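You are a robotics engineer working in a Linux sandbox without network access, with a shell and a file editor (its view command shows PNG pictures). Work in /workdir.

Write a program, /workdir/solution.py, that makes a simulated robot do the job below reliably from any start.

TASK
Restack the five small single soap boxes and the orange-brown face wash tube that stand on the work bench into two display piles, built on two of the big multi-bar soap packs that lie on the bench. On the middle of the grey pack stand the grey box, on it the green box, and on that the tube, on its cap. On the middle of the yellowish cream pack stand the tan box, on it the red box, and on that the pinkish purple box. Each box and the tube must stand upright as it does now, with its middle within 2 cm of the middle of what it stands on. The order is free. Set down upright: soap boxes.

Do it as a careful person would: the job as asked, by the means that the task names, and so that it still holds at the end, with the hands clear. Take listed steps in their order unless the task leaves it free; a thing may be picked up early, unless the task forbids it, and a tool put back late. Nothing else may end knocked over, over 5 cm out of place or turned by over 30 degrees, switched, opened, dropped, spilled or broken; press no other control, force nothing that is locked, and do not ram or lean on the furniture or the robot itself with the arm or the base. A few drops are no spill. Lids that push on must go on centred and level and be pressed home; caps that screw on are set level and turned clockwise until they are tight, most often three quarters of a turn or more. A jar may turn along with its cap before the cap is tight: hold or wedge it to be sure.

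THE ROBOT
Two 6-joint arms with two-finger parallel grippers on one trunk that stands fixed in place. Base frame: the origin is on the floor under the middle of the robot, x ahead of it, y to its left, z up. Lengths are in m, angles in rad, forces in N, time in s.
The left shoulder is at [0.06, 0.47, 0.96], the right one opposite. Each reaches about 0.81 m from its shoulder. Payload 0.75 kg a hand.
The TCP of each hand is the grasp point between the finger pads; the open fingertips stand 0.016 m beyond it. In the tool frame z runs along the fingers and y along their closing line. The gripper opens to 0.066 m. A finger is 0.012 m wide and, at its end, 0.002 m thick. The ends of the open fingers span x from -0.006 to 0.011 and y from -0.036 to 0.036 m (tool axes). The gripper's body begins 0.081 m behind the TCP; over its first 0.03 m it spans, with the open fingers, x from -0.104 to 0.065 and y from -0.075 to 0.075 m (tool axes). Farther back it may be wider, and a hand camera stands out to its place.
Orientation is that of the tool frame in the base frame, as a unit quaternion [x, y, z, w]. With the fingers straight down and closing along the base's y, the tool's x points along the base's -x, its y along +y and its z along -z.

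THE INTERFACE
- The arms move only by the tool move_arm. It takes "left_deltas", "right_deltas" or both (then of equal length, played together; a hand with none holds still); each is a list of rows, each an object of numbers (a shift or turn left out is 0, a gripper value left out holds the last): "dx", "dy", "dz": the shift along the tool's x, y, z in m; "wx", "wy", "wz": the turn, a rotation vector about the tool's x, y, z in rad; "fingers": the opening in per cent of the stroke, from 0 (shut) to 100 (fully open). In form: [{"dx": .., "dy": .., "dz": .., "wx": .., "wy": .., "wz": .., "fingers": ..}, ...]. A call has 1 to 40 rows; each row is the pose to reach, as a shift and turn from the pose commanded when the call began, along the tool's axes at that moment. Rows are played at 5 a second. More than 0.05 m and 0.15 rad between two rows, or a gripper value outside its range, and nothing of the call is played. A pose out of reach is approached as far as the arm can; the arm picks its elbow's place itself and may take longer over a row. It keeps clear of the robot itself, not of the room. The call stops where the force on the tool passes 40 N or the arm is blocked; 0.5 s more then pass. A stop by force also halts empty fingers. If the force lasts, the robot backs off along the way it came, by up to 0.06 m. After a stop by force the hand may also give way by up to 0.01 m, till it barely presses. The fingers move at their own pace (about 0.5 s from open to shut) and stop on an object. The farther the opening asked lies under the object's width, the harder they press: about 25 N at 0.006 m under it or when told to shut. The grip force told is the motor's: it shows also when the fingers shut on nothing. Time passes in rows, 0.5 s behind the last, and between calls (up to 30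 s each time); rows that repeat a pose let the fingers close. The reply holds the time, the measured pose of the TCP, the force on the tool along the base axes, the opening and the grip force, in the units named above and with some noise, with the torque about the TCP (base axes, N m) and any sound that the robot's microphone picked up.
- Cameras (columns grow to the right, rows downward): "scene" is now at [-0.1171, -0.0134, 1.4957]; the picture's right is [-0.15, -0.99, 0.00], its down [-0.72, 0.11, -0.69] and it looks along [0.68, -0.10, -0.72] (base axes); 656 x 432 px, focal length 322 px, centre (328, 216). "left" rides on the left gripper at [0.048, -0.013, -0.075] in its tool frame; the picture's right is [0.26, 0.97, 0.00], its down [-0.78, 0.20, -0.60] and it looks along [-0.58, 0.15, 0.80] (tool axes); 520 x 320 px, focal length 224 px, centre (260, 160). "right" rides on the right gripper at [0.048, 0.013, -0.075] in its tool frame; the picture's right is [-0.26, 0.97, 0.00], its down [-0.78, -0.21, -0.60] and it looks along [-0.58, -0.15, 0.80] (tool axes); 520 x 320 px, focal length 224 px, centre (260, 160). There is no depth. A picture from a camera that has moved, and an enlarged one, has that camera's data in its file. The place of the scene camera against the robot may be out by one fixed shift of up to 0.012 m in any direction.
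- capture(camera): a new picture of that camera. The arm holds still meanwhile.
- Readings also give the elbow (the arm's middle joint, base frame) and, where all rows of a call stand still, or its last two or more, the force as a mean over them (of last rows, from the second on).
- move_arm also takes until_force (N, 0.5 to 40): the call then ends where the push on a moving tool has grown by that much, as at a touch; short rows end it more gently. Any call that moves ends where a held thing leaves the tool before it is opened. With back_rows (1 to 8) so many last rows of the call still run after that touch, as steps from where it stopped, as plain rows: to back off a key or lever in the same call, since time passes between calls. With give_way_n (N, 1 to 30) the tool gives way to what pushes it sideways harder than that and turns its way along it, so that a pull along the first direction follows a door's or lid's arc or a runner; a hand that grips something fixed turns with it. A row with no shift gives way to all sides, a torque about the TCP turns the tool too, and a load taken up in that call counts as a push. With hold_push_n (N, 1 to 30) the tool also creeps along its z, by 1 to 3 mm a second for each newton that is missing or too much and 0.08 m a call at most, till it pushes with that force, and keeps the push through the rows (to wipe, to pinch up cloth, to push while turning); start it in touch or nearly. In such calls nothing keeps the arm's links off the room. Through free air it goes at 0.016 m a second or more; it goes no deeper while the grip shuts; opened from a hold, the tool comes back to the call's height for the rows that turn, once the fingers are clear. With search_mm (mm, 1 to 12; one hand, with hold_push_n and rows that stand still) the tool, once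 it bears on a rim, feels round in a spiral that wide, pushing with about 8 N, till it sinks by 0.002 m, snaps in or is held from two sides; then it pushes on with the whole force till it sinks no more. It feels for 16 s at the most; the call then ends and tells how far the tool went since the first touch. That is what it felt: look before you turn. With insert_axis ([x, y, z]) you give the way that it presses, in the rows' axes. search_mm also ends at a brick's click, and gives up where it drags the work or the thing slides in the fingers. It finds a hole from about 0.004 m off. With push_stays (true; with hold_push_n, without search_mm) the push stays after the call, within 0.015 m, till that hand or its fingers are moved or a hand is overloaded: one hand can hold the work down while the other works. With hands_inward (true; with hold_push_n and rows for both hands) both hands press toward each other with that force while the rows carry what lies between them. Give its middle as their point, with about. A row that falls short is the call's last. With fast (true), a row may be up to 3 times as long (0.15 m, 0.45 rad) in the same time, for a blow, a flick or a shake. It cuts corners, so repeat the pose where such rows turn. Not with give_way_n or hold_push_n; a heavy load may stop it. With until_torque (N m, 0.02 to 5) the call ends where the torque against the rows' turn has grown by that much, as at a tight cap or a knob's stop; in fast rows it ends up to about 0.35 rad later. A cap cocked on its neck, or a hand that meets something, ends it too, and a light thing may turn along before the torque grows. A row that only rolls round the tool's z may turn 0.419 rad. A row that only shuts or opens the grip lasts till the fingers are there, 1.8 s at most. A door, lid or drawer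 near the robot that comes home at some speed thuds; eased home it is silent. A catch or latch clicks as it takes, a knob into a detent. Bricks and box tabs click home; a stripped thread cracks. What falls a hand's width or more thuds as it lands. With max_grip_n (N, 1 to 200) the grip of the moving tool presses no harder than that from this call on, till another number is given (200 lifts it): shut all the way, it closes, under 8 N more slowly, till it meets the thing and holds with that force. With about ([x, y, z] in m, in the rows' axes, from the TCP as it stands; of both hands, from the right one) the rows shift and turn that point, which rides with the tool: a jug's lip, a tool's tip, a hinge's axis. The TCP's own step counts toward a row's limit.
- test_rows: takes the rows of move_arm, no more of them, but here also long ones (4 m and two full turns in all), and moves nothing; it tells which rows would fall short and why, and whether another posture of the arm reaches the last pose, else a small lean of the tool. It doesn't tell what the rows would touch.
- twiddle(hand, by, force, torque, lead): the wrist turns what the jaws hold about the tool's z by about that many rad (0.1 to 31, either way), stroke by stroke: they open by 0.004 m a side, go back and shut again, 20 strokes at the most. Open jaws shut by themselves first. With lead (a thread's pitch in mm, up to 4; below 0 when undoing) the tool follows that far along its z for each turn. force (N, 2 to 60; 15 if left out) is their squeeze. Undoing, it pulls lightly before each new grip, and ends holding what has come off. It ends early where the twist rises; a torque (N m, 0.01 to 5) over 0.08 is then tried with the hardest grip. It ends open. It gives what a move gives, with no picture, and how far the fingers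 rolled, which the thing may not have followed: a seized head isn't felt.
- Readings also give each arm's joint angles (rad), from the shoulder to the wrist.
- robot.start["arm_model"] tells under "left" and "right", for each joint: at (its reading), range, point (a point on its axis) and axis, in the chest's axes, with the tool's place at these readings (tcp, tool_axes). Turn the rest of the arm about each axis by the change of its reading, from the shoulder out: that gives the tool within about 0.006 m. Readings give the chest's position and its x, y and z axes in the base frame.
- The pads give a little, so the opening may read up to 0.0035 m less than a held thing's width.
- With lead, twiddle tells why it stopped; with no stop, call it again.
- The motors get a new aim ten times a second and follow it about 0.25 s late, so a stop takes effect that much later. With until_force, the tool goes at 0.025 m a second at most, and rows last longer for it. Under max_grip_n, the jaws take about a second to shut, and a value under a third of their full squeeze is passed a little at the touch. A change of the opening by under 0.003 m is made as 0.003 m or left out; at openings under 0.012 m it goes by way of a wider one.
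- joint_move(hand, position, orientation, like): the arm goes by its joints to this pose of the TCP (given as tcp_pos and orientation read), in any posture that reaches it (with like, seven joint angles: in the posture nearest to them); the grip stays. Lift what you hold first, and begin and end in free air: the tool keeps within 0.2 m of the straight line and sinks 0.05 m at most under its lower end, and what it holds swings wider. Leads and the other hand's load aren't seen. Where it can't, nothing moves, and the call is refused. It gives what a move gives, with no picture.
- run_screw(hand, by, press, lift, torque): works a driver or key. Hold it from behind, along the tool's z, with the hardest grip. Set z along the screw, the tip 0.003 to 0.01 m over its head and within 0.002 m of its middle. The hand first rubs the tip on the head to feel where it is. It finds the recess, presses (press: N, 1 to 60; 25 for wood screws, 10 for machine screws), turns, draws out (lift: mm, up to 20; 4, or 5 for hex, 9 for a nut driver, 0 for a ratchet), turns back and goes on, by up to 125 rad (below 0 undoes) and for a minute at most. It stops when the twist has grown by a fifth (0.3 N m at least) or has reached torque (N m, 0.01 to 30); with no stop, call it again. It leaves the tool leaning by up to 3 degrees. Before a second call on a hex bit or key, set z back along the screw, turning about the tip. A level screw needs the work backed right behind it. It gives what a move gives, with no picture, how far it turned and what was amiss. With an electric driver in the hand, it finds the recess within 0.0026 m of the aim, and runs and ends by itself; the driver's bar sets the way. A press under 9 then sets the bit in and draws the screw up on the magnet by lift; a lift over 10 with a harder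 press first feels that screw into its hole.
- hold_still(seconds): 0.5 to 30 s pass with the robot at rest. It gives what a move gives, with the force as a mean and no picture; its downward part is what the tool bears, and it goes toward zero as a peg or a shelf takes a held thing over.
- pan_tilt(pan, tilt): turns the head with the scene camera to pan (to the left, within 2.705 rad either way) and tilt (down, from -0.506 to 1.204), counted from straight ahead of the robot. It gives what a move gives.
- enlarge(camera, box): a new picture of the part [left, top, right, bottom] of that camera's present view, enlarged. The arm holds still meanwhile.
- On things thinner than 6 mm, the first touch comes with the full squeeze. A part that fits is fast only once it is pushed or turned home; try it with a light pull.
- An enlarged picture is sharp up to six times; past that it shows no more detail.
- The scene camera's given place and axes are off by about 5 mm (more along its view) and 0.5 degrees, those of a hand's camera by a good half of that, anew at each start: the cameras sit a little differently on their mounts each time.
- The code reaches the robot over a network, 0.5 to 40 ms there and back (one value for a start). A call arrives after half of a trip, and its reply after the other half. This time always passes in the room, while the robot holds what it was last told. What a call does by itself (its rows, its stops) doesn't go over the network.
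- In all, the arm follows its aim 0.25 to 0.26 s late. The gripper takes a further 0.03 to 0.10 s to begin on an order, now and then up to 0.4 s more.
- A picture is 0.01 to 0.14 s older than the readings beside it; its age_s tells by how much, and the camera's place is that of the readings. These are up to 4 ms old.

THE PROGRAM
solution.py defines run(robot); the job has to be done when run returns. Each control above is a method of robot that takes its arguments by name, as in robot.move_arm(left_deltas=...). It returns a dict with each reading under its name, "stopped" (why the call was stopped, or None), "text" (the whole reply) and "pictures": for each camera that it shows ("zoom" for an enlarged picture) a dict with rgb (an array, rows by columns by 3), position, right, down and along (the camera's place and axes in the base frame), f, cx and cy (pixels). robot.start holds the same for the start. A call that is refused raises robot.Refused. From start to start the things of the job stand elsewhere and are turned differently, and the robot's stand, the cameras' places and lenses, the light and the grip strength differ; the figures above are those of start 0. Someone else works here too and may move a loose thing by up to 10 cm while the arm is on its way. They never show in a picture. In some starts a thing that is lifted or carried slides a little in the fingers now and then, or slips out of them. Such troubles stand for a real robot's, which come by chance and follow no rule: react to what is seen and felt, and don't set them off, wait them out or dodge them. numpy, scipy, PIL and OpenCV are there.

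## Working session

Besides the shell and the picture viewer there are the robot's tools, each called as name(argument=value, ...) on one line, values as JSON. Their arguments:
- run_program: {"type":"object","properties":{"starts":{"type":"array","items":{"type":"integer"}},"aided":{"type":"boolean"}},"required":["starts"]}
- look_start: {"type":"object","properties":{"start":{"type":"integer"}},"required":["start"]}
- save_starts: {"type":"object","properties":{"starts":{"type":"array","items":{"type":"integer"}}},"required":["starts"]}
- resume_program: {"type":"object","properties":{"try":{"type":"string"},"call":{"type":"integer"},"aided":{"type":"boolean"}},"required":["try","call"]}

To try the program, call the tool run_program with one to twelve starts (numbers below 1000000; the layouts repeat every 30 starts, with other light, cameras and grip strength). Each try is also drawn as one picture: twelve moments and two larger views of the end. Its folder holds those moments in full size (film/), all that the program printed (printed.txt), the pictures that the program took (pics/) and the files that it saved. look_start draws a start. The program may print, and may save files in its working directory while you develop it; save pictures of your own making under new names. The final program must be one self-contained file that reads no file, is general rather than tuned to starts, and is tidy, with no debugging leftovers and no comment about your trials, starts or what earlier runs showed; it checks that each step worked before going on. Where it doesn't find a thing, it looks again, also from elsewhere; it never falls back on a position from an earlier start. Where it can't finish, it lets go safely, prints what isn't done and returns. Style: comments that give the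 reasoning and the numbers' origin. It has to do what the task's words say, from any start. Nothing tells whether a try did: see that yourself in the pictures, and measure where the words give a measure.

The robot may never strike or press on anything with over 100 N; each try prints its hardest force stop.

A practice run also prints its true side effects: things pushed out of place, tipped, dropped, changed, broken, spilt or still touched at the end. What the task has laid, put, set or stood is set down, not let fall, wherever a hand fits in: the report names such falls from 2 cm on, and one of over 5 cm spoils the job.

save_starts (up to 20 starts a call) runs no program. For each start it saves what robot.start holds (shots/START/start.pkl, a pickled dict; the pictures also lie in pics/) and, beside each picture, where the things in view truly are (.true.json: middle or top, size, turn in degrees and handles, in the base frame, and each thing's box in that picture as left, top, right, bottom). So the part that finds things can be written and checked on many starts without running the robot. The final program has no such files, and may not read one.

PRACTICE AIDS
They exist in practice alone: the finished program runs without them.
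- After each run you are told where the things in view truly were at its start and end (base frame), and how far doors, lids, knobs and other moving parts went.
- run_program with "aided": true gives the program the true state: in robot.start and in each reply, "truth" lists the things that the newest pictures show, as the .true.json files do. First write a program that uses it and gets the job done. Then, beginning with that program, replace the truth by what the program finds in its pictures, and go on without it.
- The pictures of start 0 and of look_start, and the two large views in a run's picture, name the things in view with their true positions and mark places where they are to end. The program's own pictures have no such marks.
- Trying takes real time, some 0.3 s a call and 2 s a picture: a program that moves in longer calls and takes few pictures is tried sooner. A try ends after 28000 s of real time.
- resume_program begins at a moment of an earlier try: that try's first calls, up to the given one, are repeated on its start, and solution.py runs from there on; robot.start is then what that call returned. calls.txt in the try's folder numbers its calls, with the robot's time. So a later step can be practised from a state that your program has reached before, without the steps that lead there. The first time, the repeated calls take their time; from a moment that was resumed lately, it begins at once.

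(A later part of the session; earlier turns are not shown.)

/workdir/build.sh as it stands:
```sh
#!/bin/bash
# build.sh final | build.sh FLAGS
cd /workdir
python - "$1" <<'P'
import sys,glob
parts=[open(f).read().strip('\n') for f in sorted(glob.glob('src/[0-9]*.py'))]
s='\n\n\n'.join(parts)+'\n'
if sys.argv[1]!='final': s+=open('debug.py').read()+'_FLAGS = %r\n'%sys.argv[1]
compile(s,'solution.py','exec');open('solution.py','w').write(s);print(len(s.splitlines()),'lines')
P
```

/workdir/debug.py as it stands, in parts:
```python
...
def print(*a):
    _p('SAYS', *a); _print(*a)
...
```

run_program(starts=[168,169,170,171,172,173])

```text
start 168: the program ran to its end; ended at 376 s after 366 calls; force stops 0; side effects: none; picture: runs/031_start168/film.png
truly, at the start (base frame, m): menthol soap box middle [0.375, 0.248, 0.882], turned 90.0 degrees; dusty rose soap pack middle [0.528, 0.149, 0.879], turned 137.0 degrees; shea soap box middle [0.339, -0.033, 0.882], turned 90.0 degrees; dusty lemon soap pack middle [0.511, -0.059, 0.878], turned -16.0 degrees; aloe soap box middle [0.374, 0.373, 0.882], turned 90.0 degrees; tulsi soap box middle [0.396, -0.127, 0.882], turned 90.0 degrees; honey soap box middle [0.42, -0.333, 0.882], turned 90.0 degrees; clay face wash tube middle [0.536, 0.34, 0.935], turned -33.0 degrees; shelf care card middle [0.62, -0.17, 0.85], turned -90.0 degrees
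truly, at the end (base frame, m): menthol soap box middle [0.529, 0.147, 0.941], turned -72.0 degrees; dusty rose soap pack middle [0.528, 0.149, 0.879], turned 137.0 degrees; shea soap box middle [0.511, -0.061, 0.938], turned 112.0 degrees; dusty lemon soap pack middle [0.511, -0.059, 0.878], turned -16.0 degrees; aloe soap box middle [0.531, 0.146, 1.005], turned -80.0 degrees; tulsi soap box middle [0.512, -0.06, 1.002], turned 67.0 degrees; honey soap box middle [0.515, -0.059, 1.066], turned 67.0 degrees; clay face wash tube middle [0.532, 0.146, 1.122], turned -73.0 degrees
truly, parts that move: stamp's sprung foot slides from 0 (shut) to 12 (open) mm: -0 at the start, -0 to -0 on the way, -0 at the end; print key slides from 0 (shut) to 2 (open) mm: -0 at the start, -0 to -0 on the way, -0 at the end; spray bottle trigger turns from 0 (shut) to 20 (open) degrees: -0 at the start, -0 to -0 on the way, -0 at the end; kitchen scale tare button slides from 0 (shut) to 2 (open) mm: -0 at the start, -0 to -0 on the way, -0 at the end; scan key slides from 0 (shut) to 2 (open) mm: -0 at the start, -0 to -0 on the way, -0 at the end; label printer lid turns from 0 (shut) to 105 (open) degrees: -0 at the start, -0 to -0 on the way, -0 at the end; top pedestal drawer slides from 0 (shut) to 455 (open) mm: 0 at the start, 0 to 0 on the way, 0 at the end
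Both piles stand.

start 169: the program ran to its end; ended at 373 s after 372 calls; force stops 0; side effects: none; picture: runs/031_start169/film.png
truly, at the start (base frame, m): menthol soap box middle [0.329, 0.112, 0.882], turned 90.0 degrees; dusty rose soap pack middle [0.474, 0.154, 0.879], turned -86.0 degrees; shea soap box middle [0.354, -0.007, 0.882], turned 90.0 degrees; dusty lemon soap pack middle [0.491, -0.017, 0.878], turned -144.0 degrees; aloe soap box middle [0.344, 0.277, 0.882], turned 90.0 degrees; tulsi soap box middle [0.335, -0.202, 0.882], turned 90.0 degrees; honey soap box middle [0.417, -0.219, 0.882], turned 90.0 degrees; clay face wash tube middle [0.42, 0.246, 0.935], turned 59.0 degrees
truly, at the end (base frame, m): menthol soap box middle [0.475, 0.152, 0.941], turned -85.0 degrees; dusty rose soap pack middle [0.474, 0.154, 0.879], turned -86.0 degrees; shea soap box middle [0.495, -0.014, 0.938], turned 66.0 degrees; dusty lemon soap pack middle [0.491, -0.017, 0.878], turned -144.0 degrees; aloe soap box middle [0.479, 0.152, 1.005], turned 109.0 degrees; tulsi soap box middle [0.496, -0.013, 1.002], turned -114.0 degrees; honey soap box middle [0.501, -0.013, 1.066], turned 66.0 degrees; clay face wash tube middle [0.48, 0.152, 1.122], turned 102.0 degrees
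truly, parts that move: stamp's sprung foot slides from 0 (shut) to 12 (open) mm: -0 at the start, -0 to -0 on the way, -0 at the end; scan key slides from 0 (shut) to 2 (open) mm: -0 at the start, -0 to -0 on the way, -0 at the end; kitchen scale tare button slides from 0 (shut) to 2 (open) mm: -0 at the start, -0 to -0 on the way, -0 at the end; print key slides from 0 (shut) to 2 (open) mm: -0 at the start, -0 to -0 on the way, -0 at the end
Both piles stand.

start 170: the program ran to its end; ended at 511 s after 478 calls; force stops 0; side effects: none; picture: runs/031_start170/film.png
truly, at the start (base frame, m): menthol soap box middle [0.388, 0.182, 0.882], turned 90.0 degrees; dusty rose soap pack middle [0.586, 0.09, 0.879], turned 96.0 degrees; shea soap box middle [0.428, -0.148, 0.882], turned 90.0 degrees; dusty lemon soap pack middle [0.565, -0.074, 0.878], turned 95.0 degrees; aloe soap box middle [0.357, 0.335, 0.882], turned 90.0 degrees; tulsi soap box middle [0.418, -0.293, 0.882], turned 90.0 degrees; honey soap box middle [0.544, -0.299, 0.882], turned 90.0 degrees; clay face wash tube middle [0.474, 0.455, 0.935], turned -107.0 degrees
truly, at the end (base frame, m): menthol soap box middle [0.586, 0.087, 0.941], turned -38.0 degrees; dusty rose soap pack middle [0.586, 0.09, 0.879], turned 96.0 degrees; shea soap box middle [0.565, -0.072, 0.938], turned -114.0 degrees; dusty lemon soap pack middle [0.565, -0.074, 0.878], turned 95.0 degrees; aloe soap box middle [0.589, 0.087, 1.005], turned -45.0 degrees; tulsi soap box middle [0.566, -0.081, 1.002], turned -115.0 degrees; honey soap box middle [0.57, -0.081, 1.066], turned -130.0 degrees; clay face wash tube middle [0.59, 0.087, 1.122], turned 121.0 degrees
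truly, parts that move: stamp's sprung foot slides from 0 (shut) to 12 (open) mm: -0 at the start, -0 to -0 on the way, -0 at the end; scan key slides from 0 (shut) to 2 (open) mm: -0 at the start, -0 to -0 on the way, -0 at the end; print key slides from 0 (shut) to 2 (open) mm: -0 at the start, -0 to -0 on the way, -0 at the end; kitchen scale tare button slides from 0 (shut) to 2 (open) mm: -0 at the start, -0 to -0 on the way, -0 at the end; spray bottle trigger turns from 0 (shut) to 20 (open) degrees: -0 at the start, -0 to -0 on the way, -0 at the end; label printer lid turns from 0 (shut) to 105 (open) degrees: -0 at the start, -0 to -0 on the way, -0 at the end; top pedestal drawer slides from 0 (shut) to 455 (open) mm: 0 at the start, 0 to 0 on the way, 0 at the end
Both piles stand.

start 171: the program ran to its end; ended at 492 s after 508 calls; force stops 0; side effects: none; picture: runs/031_start171/film.png
truly, at the start (base frame, m): menthol soap box middle [0.386, 0.194, 0.882], turned 90.0 degrees; dusty rose soap pack middle [0.527, 0.169, 0.879], turned -8.0 degrees; shea soap box middle [0.405, -0.063, 0.882], turned 90.0 degrees; dusty lemon soap pack middle [0.53, -0.021, 0.878], turned 44.0 degrees; aloe soap box middle [0.474, 0.326, 0.882], turned 90.0 degrees; tulsi soap box middle [0.357, -0.207, 0.882], turned 90.0 degrees; honey soap box middle [0.521, -0.309, 0.882], turned 90.0 degrees; clay face wash tube middle [0.578, 0.317, 0.935], turned 174.0 degrees
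truly, at the end (base frame, m): menthol soap box middle [0.527, 0.167, 0.941], turned 172.0 degrees; dusty rose soap pack middle [0.527, 0.169, 0.879], turned -8.0 degrees; shea soap box middle [0.532, -0.022, 0.938], turned 133.0 degrees; dusty lemon soap pack middle [0.53, -0.021, 0.878], turned 44.0 degrees; aloe soap box middle [0.529, 0.166, 1.005], turned 142.0 degrees; tulsi soap box middle [0.53, -0.021, 1.002], turned 66.0 degrees; honey soap box middle [0.534, -0.021, 1.066], turned -121.0 degrees; clay face wash tube middle [0.53, 0.166, 1.122], turned -164.0 degrees
truly, parts that move: stamp's sprung foot slides from 0 (shut) to 12 (open) mm: -0 at the start, -0 to -0 on the way, -0 at the end; scan key slides from 0 (shut) to 2 (open) mm: -0 at the start, -0 to -0 on the way, -0 at the end; kitchen scale tare button slides from 0 (shut) to 2 (open) mm: -0 at the start, -0 to -0 on the way, -0 at the end; print key slides from 0 (shut) to 2 (open) mm: -0 at the start, -0 to -0 on the way, -0 at the end; label printer lid turns from 0 (shut) to 105 (open) degrees: -0 at the start, -0 to -0 on the way, -0 at the end; top pedestal drawer slides from 0 (shut) to 455 (open) mm: 0 at the start, 0 to 0 on the way, 0 at the end; spray bottle trigger turns from 0 (shut) to 20 (open) degrees: -0 at the start, -0 to -0 on the way, -0 at the end
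Trouble: no camera shows how the purple box is held.
Trouble: no camera shows how the purple box is held.
Trouble: no camera shows how the purple box is held.
Both piles stand.

start 172: the program ran to its end; ended at 442 s after 408 calls; force stops 0; side effects: none; picture: runs/031_start172/film.png
truly, at the start (base frame, m): menthol soap box middle [0.449, 0.151, 0.882], turned 90.0 degrees; dusty rose soap pack middle [0.595, 0.264, 0.879], turned -16.0 degrees; shea soap box middle [0.458, -0.019, 0.882], turned 90.0 degrees; dusty lemon soap pack middle [0.605, 0.008, 0.878], turned -23.0 degrees; aloe soap box middle [0.472, 0.397, 0.882], turned 90.0 degrees; tulsi soap box middle [0.619, -0.275, 0.882], turned 90.0 degrees; honey soap box middle [0.458, -0.227, 0.882], turned 90.0 degrees; clay face wash tube middle [0.5, 0.481, 0.935], turned -1.0 degrees
truly, at the end (base frame, m): menthol soap box middle [0.596, 0.264, 0.941], turned 98.0 degrees; dusty rose soap pack middle [0.595, 0.264, 0.879], turned -16.0 degrees; shea soap box middle [0.606, 0.008, 0.938], turned 120.0 degrees; dusty lemon soap pack middle [0.605, 0.008, 0.878], turned -23.0 degrees; aloe soap box middle [0.597, 0.264, 1.005], turned -75.0 degrees; tulsi soap box middle [0.606, 0.009, 1.002], turned -127.0 degrees; honey soap box middle [0.61, 0.009, 1.066], turned 53.0 degrees; clay face wash tube middle [0.598, 0.263, 1.122], turned 31.0 degrees
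truly, parts that move: stamp's sprung foot slides from 0 (shut) to 12 (open) mm: -0 at the start, -0 to -0 on the way, -0 at the end; spray bottle trigger turns from 0 (shut) to 20 (open) degrees: -0 at the start, -0 to -0 on the way, -0 at the end; scan key slides from 0 (shut) to 2 (open) mm: -0 at the start, -0 to -0 on the way, -0 at the end; kitchen scale tare button slides from 0 (shut) to 2 (open) mm: -0 at the start, -0 to -0 on the way, -0 at the end; print key slides from 0 (shut) to 2 (open) mm: -0 at the start, -0 to -0 on the way, -0 at the end; label printer lid turns from 0 (shut) to 105 (open) degrees: -0 at the start, -0 to -0 on the way, -0 at the end; top pedestal drawer slides from 0 (shut) to 455 (open) mm: 0 at the start, 0 to 0 on the way, 0 at the end
Both piles stand.

start 173: the program ran to its end; ended at 387 s after 394 calls; force stops 0; side effects: none; picture: runs/031_start173/film.png
truly, at the start (base frame, m): menthol soap box middle [0.366, 0.178, 0.882], turned 90.0 degrees; dusty rose soap pack middle [0.477, 0.152, 0.879], turned -75.0 degrees; shea soap box middle [0.315, -0.067, 0.882], turned 90.0 degrees; dusty lemon soap pack middle [0.507, -0.181, 0.878], turned -166.0 degrees; aloe soap box middle [0.484, 0.362, 0.882], turned 90.0 degrees; tulsi soap box middle [0.413, -0.179, 0.882], turned 90.0 degrees; honey soap box middle [0.384, -0.332, 0.882], turned 90.0 degrees; clay face wash tube middle [0.421, 0.473, 0.935], turned -127.0 degrees; dusty aqua soap pack middle [0.67, 0.1, 0.878], turned 90.0 degrees
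truly, at the end (base frame, m): menthol soap box middle [0.477, 0.151, 0.941], turned 83.0 degrees; dusty rose soap pack middle [0.477, 0.152, 0.879], turned -75.0 degrees; shea soap box middle [0.509, -0.179, 0.938], turned 58.0 degrees; dusty lemon soap pack middle [0.507, -0.181, 0.878], turned -166.0 degrees; aloe soap box middle [0.479, 0.151, 1.005], turned -82.0 degrees; tulsi soap box middle [0.509, -0.178, 1.002], turned -144.0 degrees; honey soap box middle [0.512, -0.179, 1.066], turned 51.0 degrees; clay face wash tube middle [0.479, 0.15, 1.122], turned 99.0 degrees
truly, parts that move: stamp's sprung foot slides from 0 (shut) to 12 (open) mm: -0 at the start, -0 to -0 on the way, -0 at the end; scan key slides from 0 (shut) to 2 (open) mm: -0 at the start, -0 to -0 on the way, -0 at the end; kitchen scale tare button slides from 0 (shut) to 2 (open) mm: -0 at the start, -0 to -0 on the way, -0 at the end; spray bottle trigger turns from 0 (shut) to 20 (open) degrees: -0 at the start, -0 to -0 on the way, -0 at the end; print key slides from 0 (shut) to 2 (open) mm: -0 at the start, -0 to -0 on the way, -0 at the end; top pedestal drawer slides from 0 (shut) to 455 (open) mm: 0 at the start, 0 to 0 on the way, 0 at the end
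Trouble: the right arm fell short (stopped in row 7 (right hand): the held thing left the tool; the commanded pose is now the measured one).
Both piles stand.
```

View /workdir/runs/031_start171/film.png

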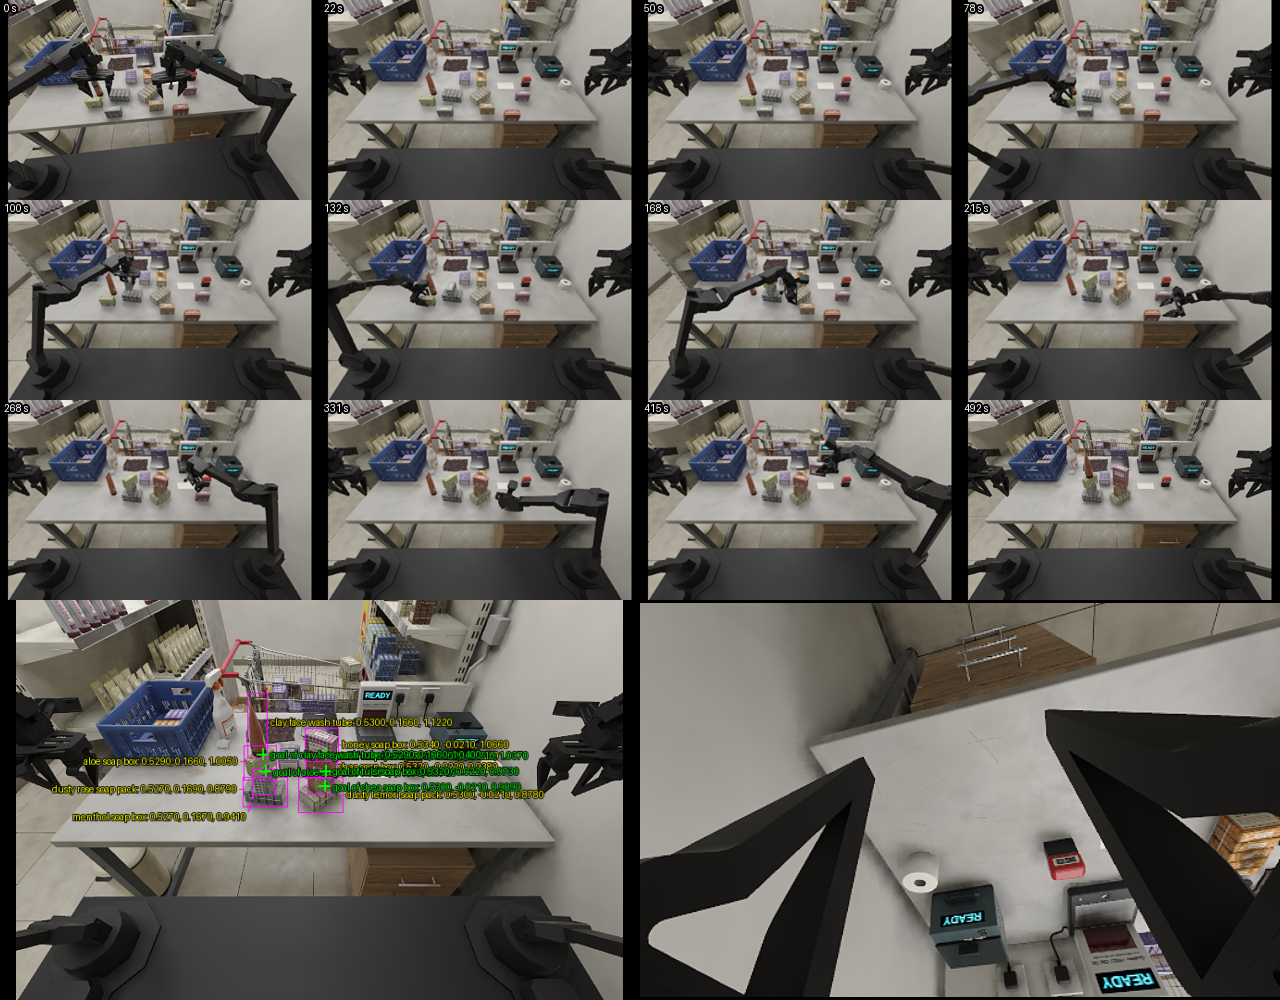

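```bash
cd /workdir && cat debug.py; awk '{printf "%s:%s ", $1, substr($4,1,4)} END{print ""}' runs/031_start171/calls.txt | cut -c2400-; cp solution.py final_028.py
```

```text
# ======== practice-only instrumentation ========
import pickle as _pk, time as _tm, traceback as _tb
_run = run
cv2.setNumThreads(1)
_TRUE={'dusty rose soap pack':'grey pack','dusty lemon soap pack':'cream pack','menthol soap box':'grey box','aloe soap box':'green box','clay face wash tube':'tube','shea soap box':'tan box','tulsi soap box':'red box','honey soap box':'purple box'}
np.set_printoptions(suppress=True, linewidth=200, precision=1)
class _Rec:
    def __init__(s, robot):
        s.r, s.start, s.Refused, s.log, s.truth, s.t, s.n, s.npic = robot, robot.start, robot.Refused, [], {}, 0, 0, 0
    def __getattr__(s, k):
        def f(**kw):
            r = getattr(s.r, k)(**kw); s.n += 1; s.t = r.get('t', s.t)
            if r.get('pictures'): s.npic += 1
            for t in r.get('truth', []) or []:
                if t['name'] in _TRUE and r.get('pictures'):
                    n = _TRUE[t['name']]; old = s.truth.get(n); s.truth[n] = t
                    if old and n not in _G.get('busy', ()) and np.abs(np.subtract(old['centre'], t['centre'])).max() > 0.0025:
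                        _p('!! truth: %s moved %s -> %s yaw %s->%s tilt %s' % (n, old['centre'], t['centre'], old['yaw'], t['yaw'], t['tilt']))
            d = {a: v for a, v in r.items() if a not in ('text',)}
            if d.get('pictures'):
                d['pictures'] = {c: dict(p, rgb=cv2.imencode('.jpg', np.ascontiguousarray(p['rgb']), [1, 95])[1]) for c, p in d['pictures'].items()}
            s.log.append((k, kw, d))
            if r.get('stopped'): _p('!! stopped', r['stopped'])
            return r
        return f
_G = {}
_OUT = []
def _p(*a):
    line = ' '.join(map(str, ('%3d %5.1f' % (_G['R'].n, _G['R'].t),) + a)); _OUT.append(line)
    open('trace.txt', 'w').write('\n'.join(_OUT) + '\n')
_print = print
def print(*a):
    _p('SAYS', *a); _print(*a)
def _f(d): return '[%.1f %.1f %.1f|%.1f %.1f %.1f]' % (*(d[:3] * 1e3), *np.degrees(d[3:]))
def _tr(th):
    t = _G['R'].truth.get(th.name)
    if t is None or th.pose is None: return ''
    return 'err %s tilt %s/%.1f' % ((th.position - t['centre']) * 1e3 - _G.get('off', 0), t['tilt'], np.degrees(tilt(th.pose)))
def _wrap(cls, name, before, after):
    o = getattr(cls, name) if isinstance(cls, type) else cls[name]
    def f(*a, **k):
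        b = before(*a, **k) if before else None
        try: r = o(*a, **k)
        except Trouble as e:
            _p('TROUBLE in', name, e, _G.get('ag')); raise
        if after: after(b, r, *a, **k)
        return r
    if isinstance(cls, type): setattr(cls, name, f)
    else: cls[name] = f
def _ev(b, r, view, thing, *a):
    _G.update(ag='b%.2f a%.0f' % (r[0], r[1] * 1e4)); _G.setdefault('all', {})[thing.name] = '%s%.2f/%.0f' % (thing.name[:4] + thing.name[-1], r[0], r[1] * 1e4)
_wrap(globals(), 'evidence', None, _ev)
def _surveyed(b, r, s):
    T = _G['R'].truth; E = [(t.position - T[n]['centre']) * 1e3 for n, t in s.things.items() if n in T and t.pose is not None]
    if E: _G['off'] = np.mean(E, 0) * [1, 1, 0]
    _p('survey', {n: None if t.pose is None else np.round(t.position[:2], 3).tolist() for n, t in s.things.items()}, _G.get('off'))
_wrap(Scene, 'first_survey', None, _surveyed)
_wrap(Scene, 'still_there', None, lambda b, r, s, th: (r < 0.6 or 'v' in _FLAGS) and _p('  still', th.name, _G['ag'], 'r%.2f' % r, _tr(th)))
_wrap(Hand, 'sight', lambda s, *a, **k: (_G.update(all={}), s.arm.pose)[1], lambda b, r, s, th, *a, **k: _p('  sight' if r else '  MISS', th.name, _f(difference(b, s.arm.pose)), *_G['all'].values(), *(('dq', np.degrees(s.arm.errors[:6]), s.arm.errors[6:] * 1e3) if k.get('wide') else ())))
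_wrap(Hand, 'check_load', lambda s: (_G.update(ag=''), s.held)[1], lambda b, r, s, *a, **k: _p('  load', _f(difference(b, s.held, np.zeros(3))), _G['ag'], 'w%.1f' % (s.arm.width * 1e3), _tr(s.load)))
_wrap(Hand, 'watch_load', lambda s, *a: s.arm.pose @ s.held, lambda b, r, s, *a: _p('  watch', _f(difference(b, s.load.pose)), _G['ag'], _tr(s.load), s.load.position * 1e3))
_wrap(Hand, 'pick', lambda s, th, g, o: (_G.update(busy=[th.name]), _p('PICK', s.arm.side, th.name, 'lean %.0f' % np.degrees(np.arccos(-(th.pose @ g)[2, 2])), 'head %.0f' % np.degrees(np.arctan2(-(th.pose @ g)[0, 1], (th.pose @ g)[1, 1])), g[:3, 3] * 1e3, o)), None)
_wrap(Hand, 'put', lambda s, st, *a: _p('PUT', st[:3, 3] * 1e3), None)
_wrap(Hand, 'let_go', lambda s: _p('  letgo', _f(difference(s.load.pose, s.arm.pose @ s.held))), lambda b, r, s: (_G['R'].truth.pop(_G['busy'][0], None) if _G.get('busy') else 0, _G.update(busy=[])))
_wrap(Job, 'next_move', None, lambda b, r, s, th, su: _p('plan', th.name, '->', r.thing.name, '%.1f' % r.cost, len(r.stands[0])))
_wrap(globals(), 'recognise', None, lambda b, r, *a: _G.setdefault('sc', []).append(r[0]))
_wrap(Scene, 'find_again', lambda *a: _G.update(sc=[0]), lambda b, r, s, th, *a: _p('  find', th.name, '%.2f' % max(_G['sc']), 'known' if th.way_up_known else 'UNKNOWN', _tr(th), _G['R'].truth.get(th.name, {}).get('centre'), _G['R'].truth.get(th.name, {}).get('tilt')))
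_wrap(Arm, 'follow', None, lambda b, r, s, poses, learn=True: 'm' in _FLAGS and _p('    move', len(poses), 'miss', _f(difference(poses[-1], s.pose)), 'sag', s.sag * 1e3, 'play', s.play * 1e3, '' if learn else 'CONTACT'))
_CASES = []
def _case(name):
    def before(view, thing, *a):
        a = [[(o.name, w) for o, w in x] if isinstance(x, list) else x for x in a]
        _CASES.append((name, _G['R'].n, view.pose.copy(), view.white, np.packbits(view.clear > 0), thing.name, thing.print.astype(np.float16), thing.sharpness.astype(np.float16), a))
    _wrap(globals(), name, before, None)
for _n in ('track', 'track_in_hand'): _case(_n)
_EV = []
def _keep(b, r, view, thing, pose, others):
    if thing.is_box and thing.pose is not None and r[0] < 0.62 and r[1] > 4e-3 and view.focal > 600 and len(_EV) < 12:
        _EV.append((_G['R'].n, r, view.pose.copy(), view.white, np.packbits(view.clear > 0), thing.name, thing.print.copy(), thing.sharpness.copy(), pose, thing.pose, [(o.name, w) for o, w in others]))
        _pk.dump(_EV, open('ev.pkl', 'wb'))
def _meddle(job, steps):
    if 'w' not in _FLAGS: return
    rng = _G.setdefault('rng', np.random.default_rng(int(abs(job.scene.things['tube'].position[0]) * 1e7)))
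    if _G.get('just') or _G.get('count', 0) >= 5: _G['just'] = False; return
    pool = [t for _, a, b in steps for t in (a, b) if t.pose is not None and on_bench(t) and not job.resting_on(t)]
    packs = [t for t in pool if t.is_pack]
    if packs and rng.random() < 0.6: pool = packs
    for th in pool if not packs or len(pool) > 2 else pool:
      for _ in range(60):
        a = rng.uniform(0, 6.3); P = nudge(th.pose, np.r_[rng.uniform(0.02, 0.1) * np.array([np.cos(a), np.sin(a), 0]), 0, 0, rng.uniform(-0.3, 0.3)])
        pts = apply(P, th.spots)
        if P[0, 3] < 0.3 or P[0, 3] > 0.62 or job.scene.look_up(job.scene.clutter, pts).min() < 0.01 or min(distance_to(o, w, pts).min() for o, w in job.scene.placed(th)) < 0.02: continue
        _p('MEDDLE', th.name, _f(difference(th.pose, P))); th.pose = P; _G['just'] = True; _G['count'] = _G.get('count', 0) + 1; break
      if _G.get('just') and rng.random() < 0.5: break
_wrap(Job, 'fetch', _meddle, None)
_step = Job.step
def _dropping(job):
    try: return _dropping_(job)
    except Trouble: raise
    except Exception: _p('BUG', _tb.format_exc()); _print(_tb.format_exc()); raise
def _dropping_(job):
    if 'd' in _FLAGS and job.scene.filled is None:
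        job.begin()
        for h in job.hands: h.true_up(); h.withdraw()
        rng = np.random.default_rng(int(abs(job.scene.things['tube'].position[0]) * 1e6))
        for name in (('tube',) if 't' in _FLAGS else _DROPS):
          try:
            th = job.scene.things[name]; st = job.bench_stands(th); st = st[0], st[1] + 10 * np.abs(np.abs(st[0][:, 1, 3]) - 0.35)
            plan = job.plan(th, st, job.hands); h = plan.hand; _G['R'].truth.pop(name, None)
            if h is None: continue
            h.look_at(th, heading_of(th.pose @ plan.grasp)); h.pick(th, plan.grasp, plan.opening); h.carry(plan.stand)
            best = None
            for yaw in rng.permutation(12) * np.pi / 6:
              for spin in np.array([[1.0, 0, 0], [-1.0, 0, 0]] + [[0, 1, 0], [0, -1, 0]] * th.is_tube) * (0.75 if th.is_box else 0.5):
                stand = nudge(plan.stand, np.r_[0, 0, 0, 0, 0, yaw]); P = nudge(stand, np.r_[0, 0, 0, stand[:3, :3] @ spin]); P[2, 3] = BENCH_Z + rest_height(th, P[:3, :3]) + 0.012
                goal = P @ np.linalg.inv(h.held); st, pts, rad = h.arm.body(np.array([goal, shifted(goal, 0.04 * UP), goal @ frame((0, 0, -BACK))]), STROKE)
                if best is None and st.max() < 0.8 and h.planner.gaps(pts, rad, job.scene.placed(th))[0].min() > 0.006 and h.planner.route(h.arm.pose, shifted(goal, 0.04 * UP), th, h.held) is not None: best = goal
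            if best is None: h.put(plan.stand)
            else:
                h.arm.follow(h.route(shifted(best, 0.04 * UP))); h.arm.straight(best); h.arm.grip(STROKE); h.load = None
                h.arm.straight(h.arm.pose @ frame((0, 0, -0.09))); job.scene.robot.hold_still(seconds=1.0)
            _G.update(busy=[]); _p('DROPPED', name); th.pose = shifted(plan.stand, 0 * UP)
            h.withdraw(); job.scene.refresh()
          except Trouble as e: _p('drop trouble', e); h.withdraw(); job.scene.refresh()
    return _step(job)
Job.step = _dropping
_DROPS = ('tan box', 'grey box', 'tube')
def run(robot):
    R = _G['R'] = _Rec(robot); t0 = _tm.time()
    try: _run(R)
    except Exception: print(_tb.format_exc())
    _p('real %.0f s, cpu %.0f s, pictures %d, mem %d' % (_tm.time() - t0, _tm.process_time(), R.npic, __import__('resource').getrusage(0).ru_maxrss / 1024))
    if _G['R'].truth: _p('END', {n: (t['centre'], t['tilt']) for n, t in R.truth.items()})
    _pk.dump(_CASES, open('cases.pkl', 'wb'))
    _pk.dump((R.log, {k: v for k, v in robot.start.items() if k != 'pictures'}), open('log.pkl', 'wb'))
apt 280:move 281:capt 282:enla 283:move 284:capt 285:enla 286:move 287:capt 288:enla 289:move 290:move 291:move 292:move 293:move 294:move 295:join 296:enla 297:enla 298:enla 299:enla 300:enla 301:enla 302:enla 303:enla 304:enla 305:enla 306:enla 307:move 308:enla 309:capt 310:move 311:enla 312:capt 313:move 314:capt 315:move 316:move 317:capt 318:move 319:capt 320:move 321:capt 322:enla 323:move 324:capt 325:enla 326:move 327:capt 328:enla 329:capt 330:enla 331:enla 332:enla 333:enla 334:enla 335:enla 336:enla 337:enla 338:enla 339:enla 340:enla 341:move 342:capt 343:enla 344:capt 345:enla 346:enla 347:enla 348:enla 349:enla 350:enla 351:enla 352:enla 353:enla 354:enla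 355:enla 356:move 357:capt 358:enla 359:capt 360:enla 361:enla 362:enla 363:enla 364:enla 365:enla 366:enla 367:enla 368:enla 369:enla 370:enla 371:move 372:capt 373:enla 374:move 375:capt 376:enla 377:enla 378:move 379:capt 380:enla 381:enla 382:move 383:capt 384:enla 385:enla 386:move 387:move 388:move 389:move 390:move 391:move 392:join 393:enla 394:enla 395:enla 396:enla 397:enla 398:enla 399:enla 400:enla 401:enla 402:enla 403:enla 404:move 405:enla 406:capt 407:move 408:enla 409:capt 410:move 411:capt 412:move 413:capt 414:move 415:capt 416:move 417:capt 418:move 419:capt 420:move 421:capt 422:enla 423:enla 424:enla 425:enla 426:move 427:capt 428:enla 429:move 430:move 431:capt 432:enla 433:enla 434:enla 435:enla 436:move 437:move 438:move 439:move 440:move 441:move 442:move 443:move 444:join 445:enla 446:enla 447:enla 448:enla 449:enla 450:enla 451:enla 452:enla 453:enla 454:enla 455:enla 456:move 457:enla 458:enla 459:enla 460:enla 461:capt 462:move 463:enla 464:enla 465:enla 466:enla 467:capt 468:move 469:capt 470:move 471:capt 472:move 473:enla 474:move 475:enla 476:move 477:enla 478:move 479:enla 480:enla 481:enla 482:enla 483:move 484:enla 485:move 486:move 487:enla 488:enla 489:enla 490:enla 491:move 492:move 493:move 494:move 495:move 496:move 497:join 498:enla 499:enla 500:enla 501:enla 502:enla 503:enla 504:enla 505:enla 506:enla 507:enla 508:enla 
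```

```bash
cd /workdir && python - <<'P'
import cv2,glob,numpy as np
names=[]
for n in (309,312,314,317,319,321,322,324,325,327,328,343):
    names+=glob.glob('runs/031_start171/pics/%03d_*.png'%n)
ims=[]
for f in names:
    im=cv2.resize(cv2.imread(f),(420,268)); cv2.putText(im,f.split('/')[-1],(4,16),0,0.5,(0,255,255),1); ims.append(im)
while len(ims)%3: ims.append(0*ims[0])
cv2.imwrite('m.png',np.vstack([np.hstack(ims[i:i+3]) for i in range(0,len(ims),3)])); print(names)
P
```

```text
['runs/031_start171/pics/309_right.png', 'runs/031_start171/pics/314_zoom.png', 'runs/031_start171/pics/317_zoom.png', 'runs/031_start171/pics/321_zoom.png', 'runs/031_start171/pics/343_right.png']
```

View /workdir/m.png

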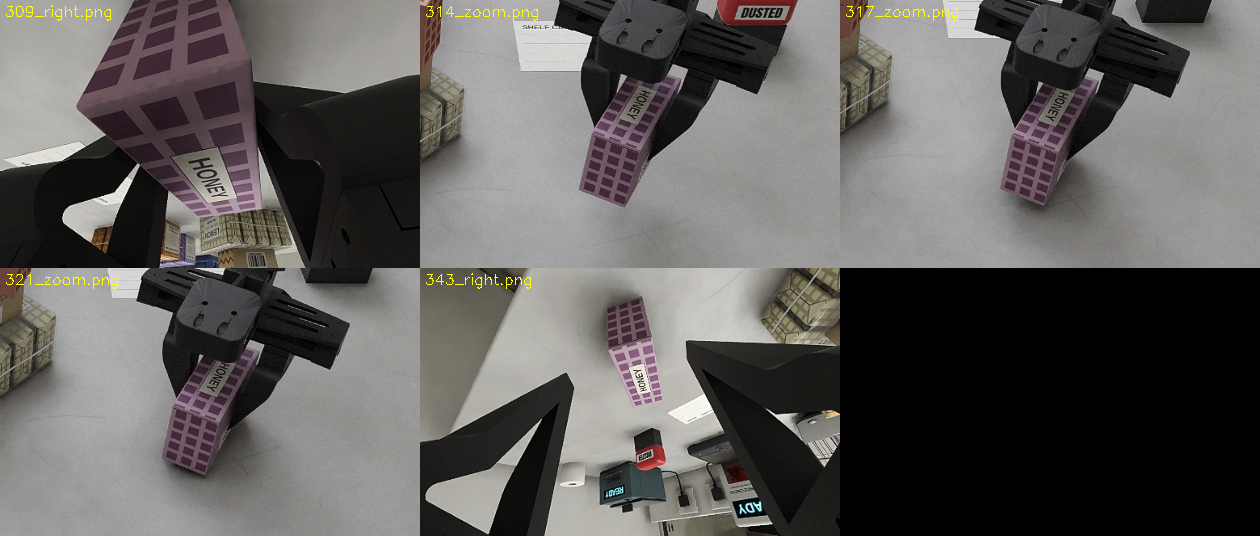

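```bash
cd /workdir && ls runs/031_start171/pics/*.png | sed 's/.*\///; s/.png//' | awk -F_ '$1>=340 && $1<=440' | tr '\n' ' '; cat > mm.py <<'P'
import cv2,glob,numpy as np,sys
names=[]
for n in sys.argv[2:]:
    names+=glob.glob('runs/%s/pics/%03d_*.png'%(sys.argv[1],int(n)))
ims=[]
for f in names:
    im=cv2.resize(cv2.imread(f),(420,268)); cv2.putText(im,f.split('/')[-1],(4,16),0,0.5,(0,255,255),1); ims.append(im)
while len(ims)%3: ims.append(0*ims[0])
cv2.imwrite('m.png',np.vstack([np.hstack(ims[i:i+3]) for i in range(0,len(ims),3)]))
P
python mm.py 031_start171 $(seq 344 364)
```

```text
340_zoom 342_zoom 343_right 345_zoom 346_right 348_right 351_right 353_right 356_right 357_zoom 359_right 360_zoom 362_right 363_zoom 364_right 365_zoom 366_zoom 367_zoom 368_zoom 369_zoom 370_zoom 372_zoom 373_zoom 374_zoom 375_zoom 376_zoom 378_right 379_zoom 380_right 381_zoom 382_zoom 383_zoom 384_zoom 385_zoom 386_zoom 387_zoom 388_zoom 389_zoom 390_zoom 391_zoom 393_right 394_zoom 395_right 396_zoom 397_zoom 398_zoom 399_zoom 400_zoom 401_zoom 402_zoom 403_zoom 404_zoom 405_zoom 406_zoom 409_right 410_zoom 412_right 413_zoom 414_zoom 416_right 417_zoom 418_zoom 420_right 421_zoom 422_zoom 431_zoom 432_zoom 433_zoom 434_zoom 435_zoom 436_zoom 437_zoom 438_zoom 439_zoom 440_zoom 
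```

View /workdir/m.png

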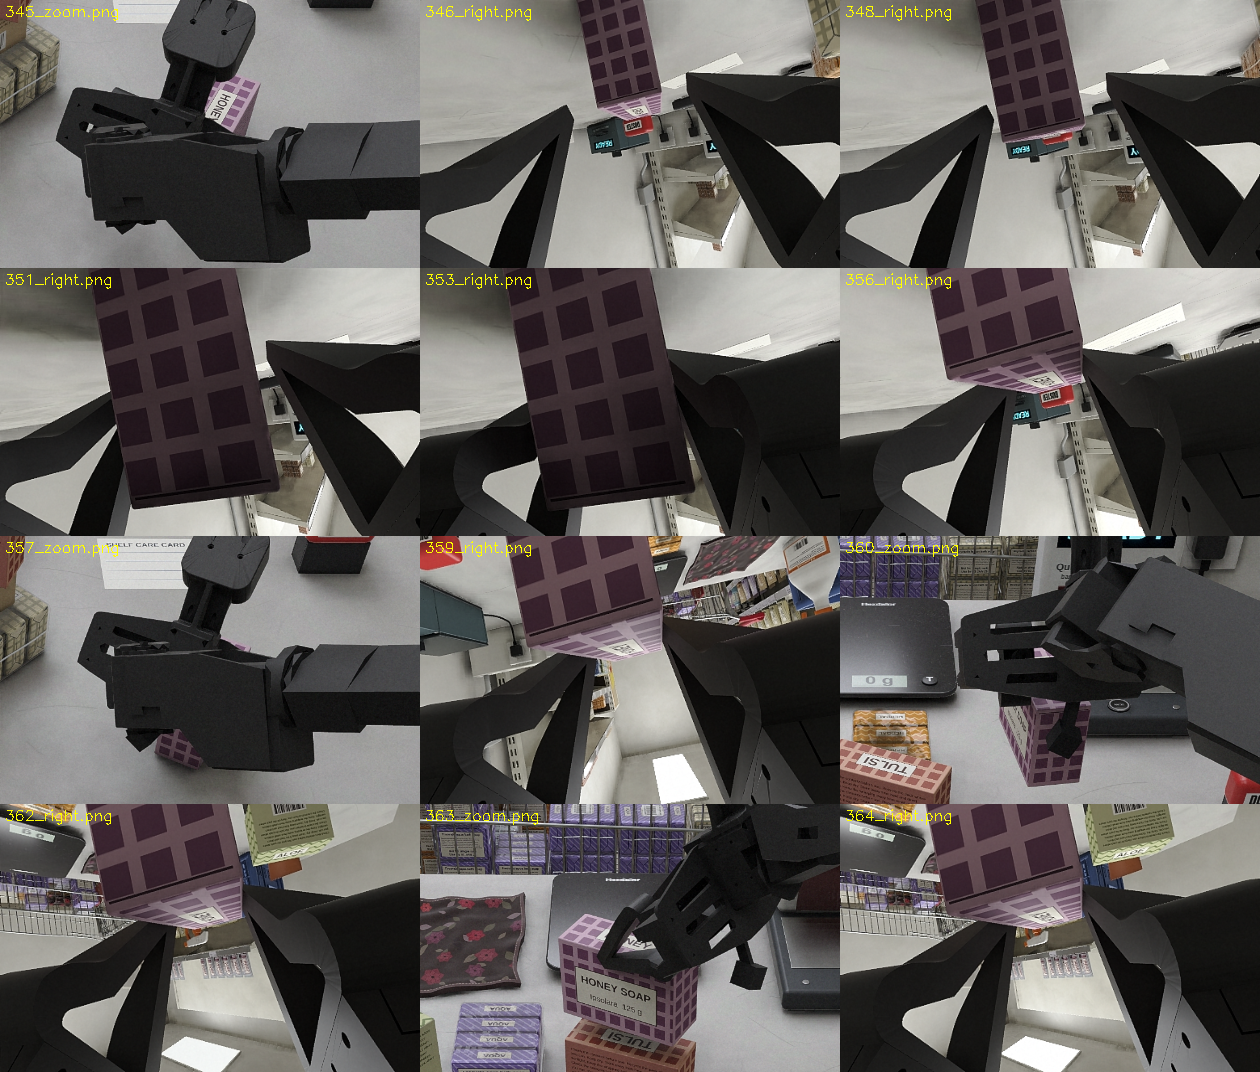

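```bash
cd /workdir && ./build.sh xv && python mm.py 031_start171 378 379 393 394 409 410 412 413 414
```

```text
2179 lines
```

run_program(starts=[171,170], aided=true)

```text
start 171: the program ran to its end; ended at 449 s after 449 calls; force stops 0; side effects: none; picture: runs/032_start171/film.png
truly, at the start (base frame, m): menthol soap box middle [0.386, 0.194, 0.882], turned 90.0 degrees; dusty rose soap pack middle [0.527, 0.169, 0.879], turned -8.0 degrees; shea soap box middle [0.405, -0.063, 0.882], turned 90.0 degrees; dusty lemon soap pack middle [0.53, -0.021, 0.878], turned 44.0 degrees; aloe soap box middle [0.474, 0.326, 0.882], turned 90.0 degrees; tulsi soap box middle [0.357, -0.207, 0.882], turned 90.0 degrees; honey soap box middle [0.521, -0.309, 0.882], turned 90.0 degrees; clay face wash tube middle [0.578, 0.317, 0.935], turned 174.0 degrees
truly, at the end (base frame, m): menthol soap box middle [0.53, 0.169, 0.941], turned 172.0 degrees; dusty rose soap pack middle [0.527, 0.169, 0.879], turned -8.0 degrees; shea soap box middle [0.53, -0.023, 0.938], turned 125.0 degrees; dusty lemon soap pack middle [0.53, -0.021, 0.878], turned 44.0 degrees; aloe soap box middle [0.532, 0.169, 1.005], turned 142.0 degrees; tulsi soap box middle [0.532, -0.022, 1.002], turned 65.0 degrees; honey soap box middle [0.535, -0.021, 1.066], turned 58.0 degrees; clay face wash tube middle [0.533, 0.17, 1.122], turned -173.0 degrees
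truly, parts that move: stamp's sprung foot slides from 0 (shut) to 12 (open) mm: -0 at the start, -0 to -0 on the way, -0 at the end; scan key slides from 0 (shut) to 2 (open) mm: -0 at the start, -0 to -0 on the way, -0 at the end; kitchen scale tare button slides from 0 (shut) to 2 (open) mm: -0 at the start, -0 to -0 on the way, -0 at the end; print key slides from 0 (shut) to 2 (open) mm: -0 at the start, -0 to -0 on the way, -0 at the end; top pedestal drawer slides from 0 (shut) to 455 (open) mm: 0 at the start, 0 to 0 on the way, 0 at the end; label printer lid turns from 0 (shut) to 105 (open) degrees: -0 at the start, -0 to -0 on the way, -0 at the end; spray bottle trigger turns from 0 (shut) to 20 (open) degrees: -0 at the start, -0 to -0 on the way, -0 at the end
Both piles stand.

start 170: the program ran to its end; ended at 523 s after 465 calls; force stops 0; side effects: none; picture: runs/032_start170/film.png
truly, at the start (base frame, m): menthol soap box middle [0.388, 0.182, 0.882], turned 90.0 degrees; dusty rose soap pack middle [0.586, 0.09, 0.879], turned 96.0 degrees; shea soap box middle [0.428, -0.148, 0.882], turned 90.0 degrees; dusty lemon soap pack middle [0.565, -0.074, 0.878], turned 95.0 degrees; aloe soap box middle [0.357, 0.335, 0.882], turned 90.0 degrees; tulsi soap box middle [0.418, -0.293, 0.882], turned 90.0 degrees; honey soap box middle [0.544, -0.299, 0.882], turned 90.0 degrees; clay face wash tube middle [0.474, 0.455, 0.935], turned -107.0 degrees
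truly, at the end (base frame, m): menthol soap box middle [0.586, 0.087, 0.941], turned -38.0 degrees; dusty rose soap pack middle [0.586, 0.09, 0.879], turned 96.0 degrees; shea soap box middle [0.565, -0.072, 0.938], turned -107.0 degrees; dusty lemon soap pack middle [0.565, -0.074, 0.878], turned 95.0 degrees; aloe soap box middle [0.588, 0.086, 1.005], turned -46.0 degrees; tulsi soap box middle [0.568, -0.073, 1.002], turned -108.0 degrees; honey soap box middle [0.573, -0.073, 1.066], turned -131.0 degrees; clay face wash tube middle [0.588, 0.086, 1.122], turned 120.0 degrees
truly, parts that move: stamp's sprung foot slides from 0 (shut) to 12 (open) mm: -0 at the start, -0 to -0 on the way, -0 at the end; scan key slides from 0 (shut) to 2 (open) mm: -0 at the start, -0 to -0 on the way, -0 at the end; print key slides from 0 (shut) to 2 (open) mm: -0 at the start, -0 to -0 on the way, -0 at the end; kitchen scale tare button slides from 0 (shut) to 2 (open) mm: -0 at the start, -0 to -0 on the way, -0 at the end; label printer lid turns from 0 (shut) to 105 (open) degrees: -0 at the start, -0 to -0 on the way, -0 at the end; top pedestal drawer slides from 0 (shut) to 455 (open) mm: 0 at the start, 0 to 0 on the way, 0 at the end; spray bottle trigger turns from 0 (shut) to 20 (open) degrees: -0 at the start, -0 to -0 on the way, -0 at the end
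Both piles stand.
```

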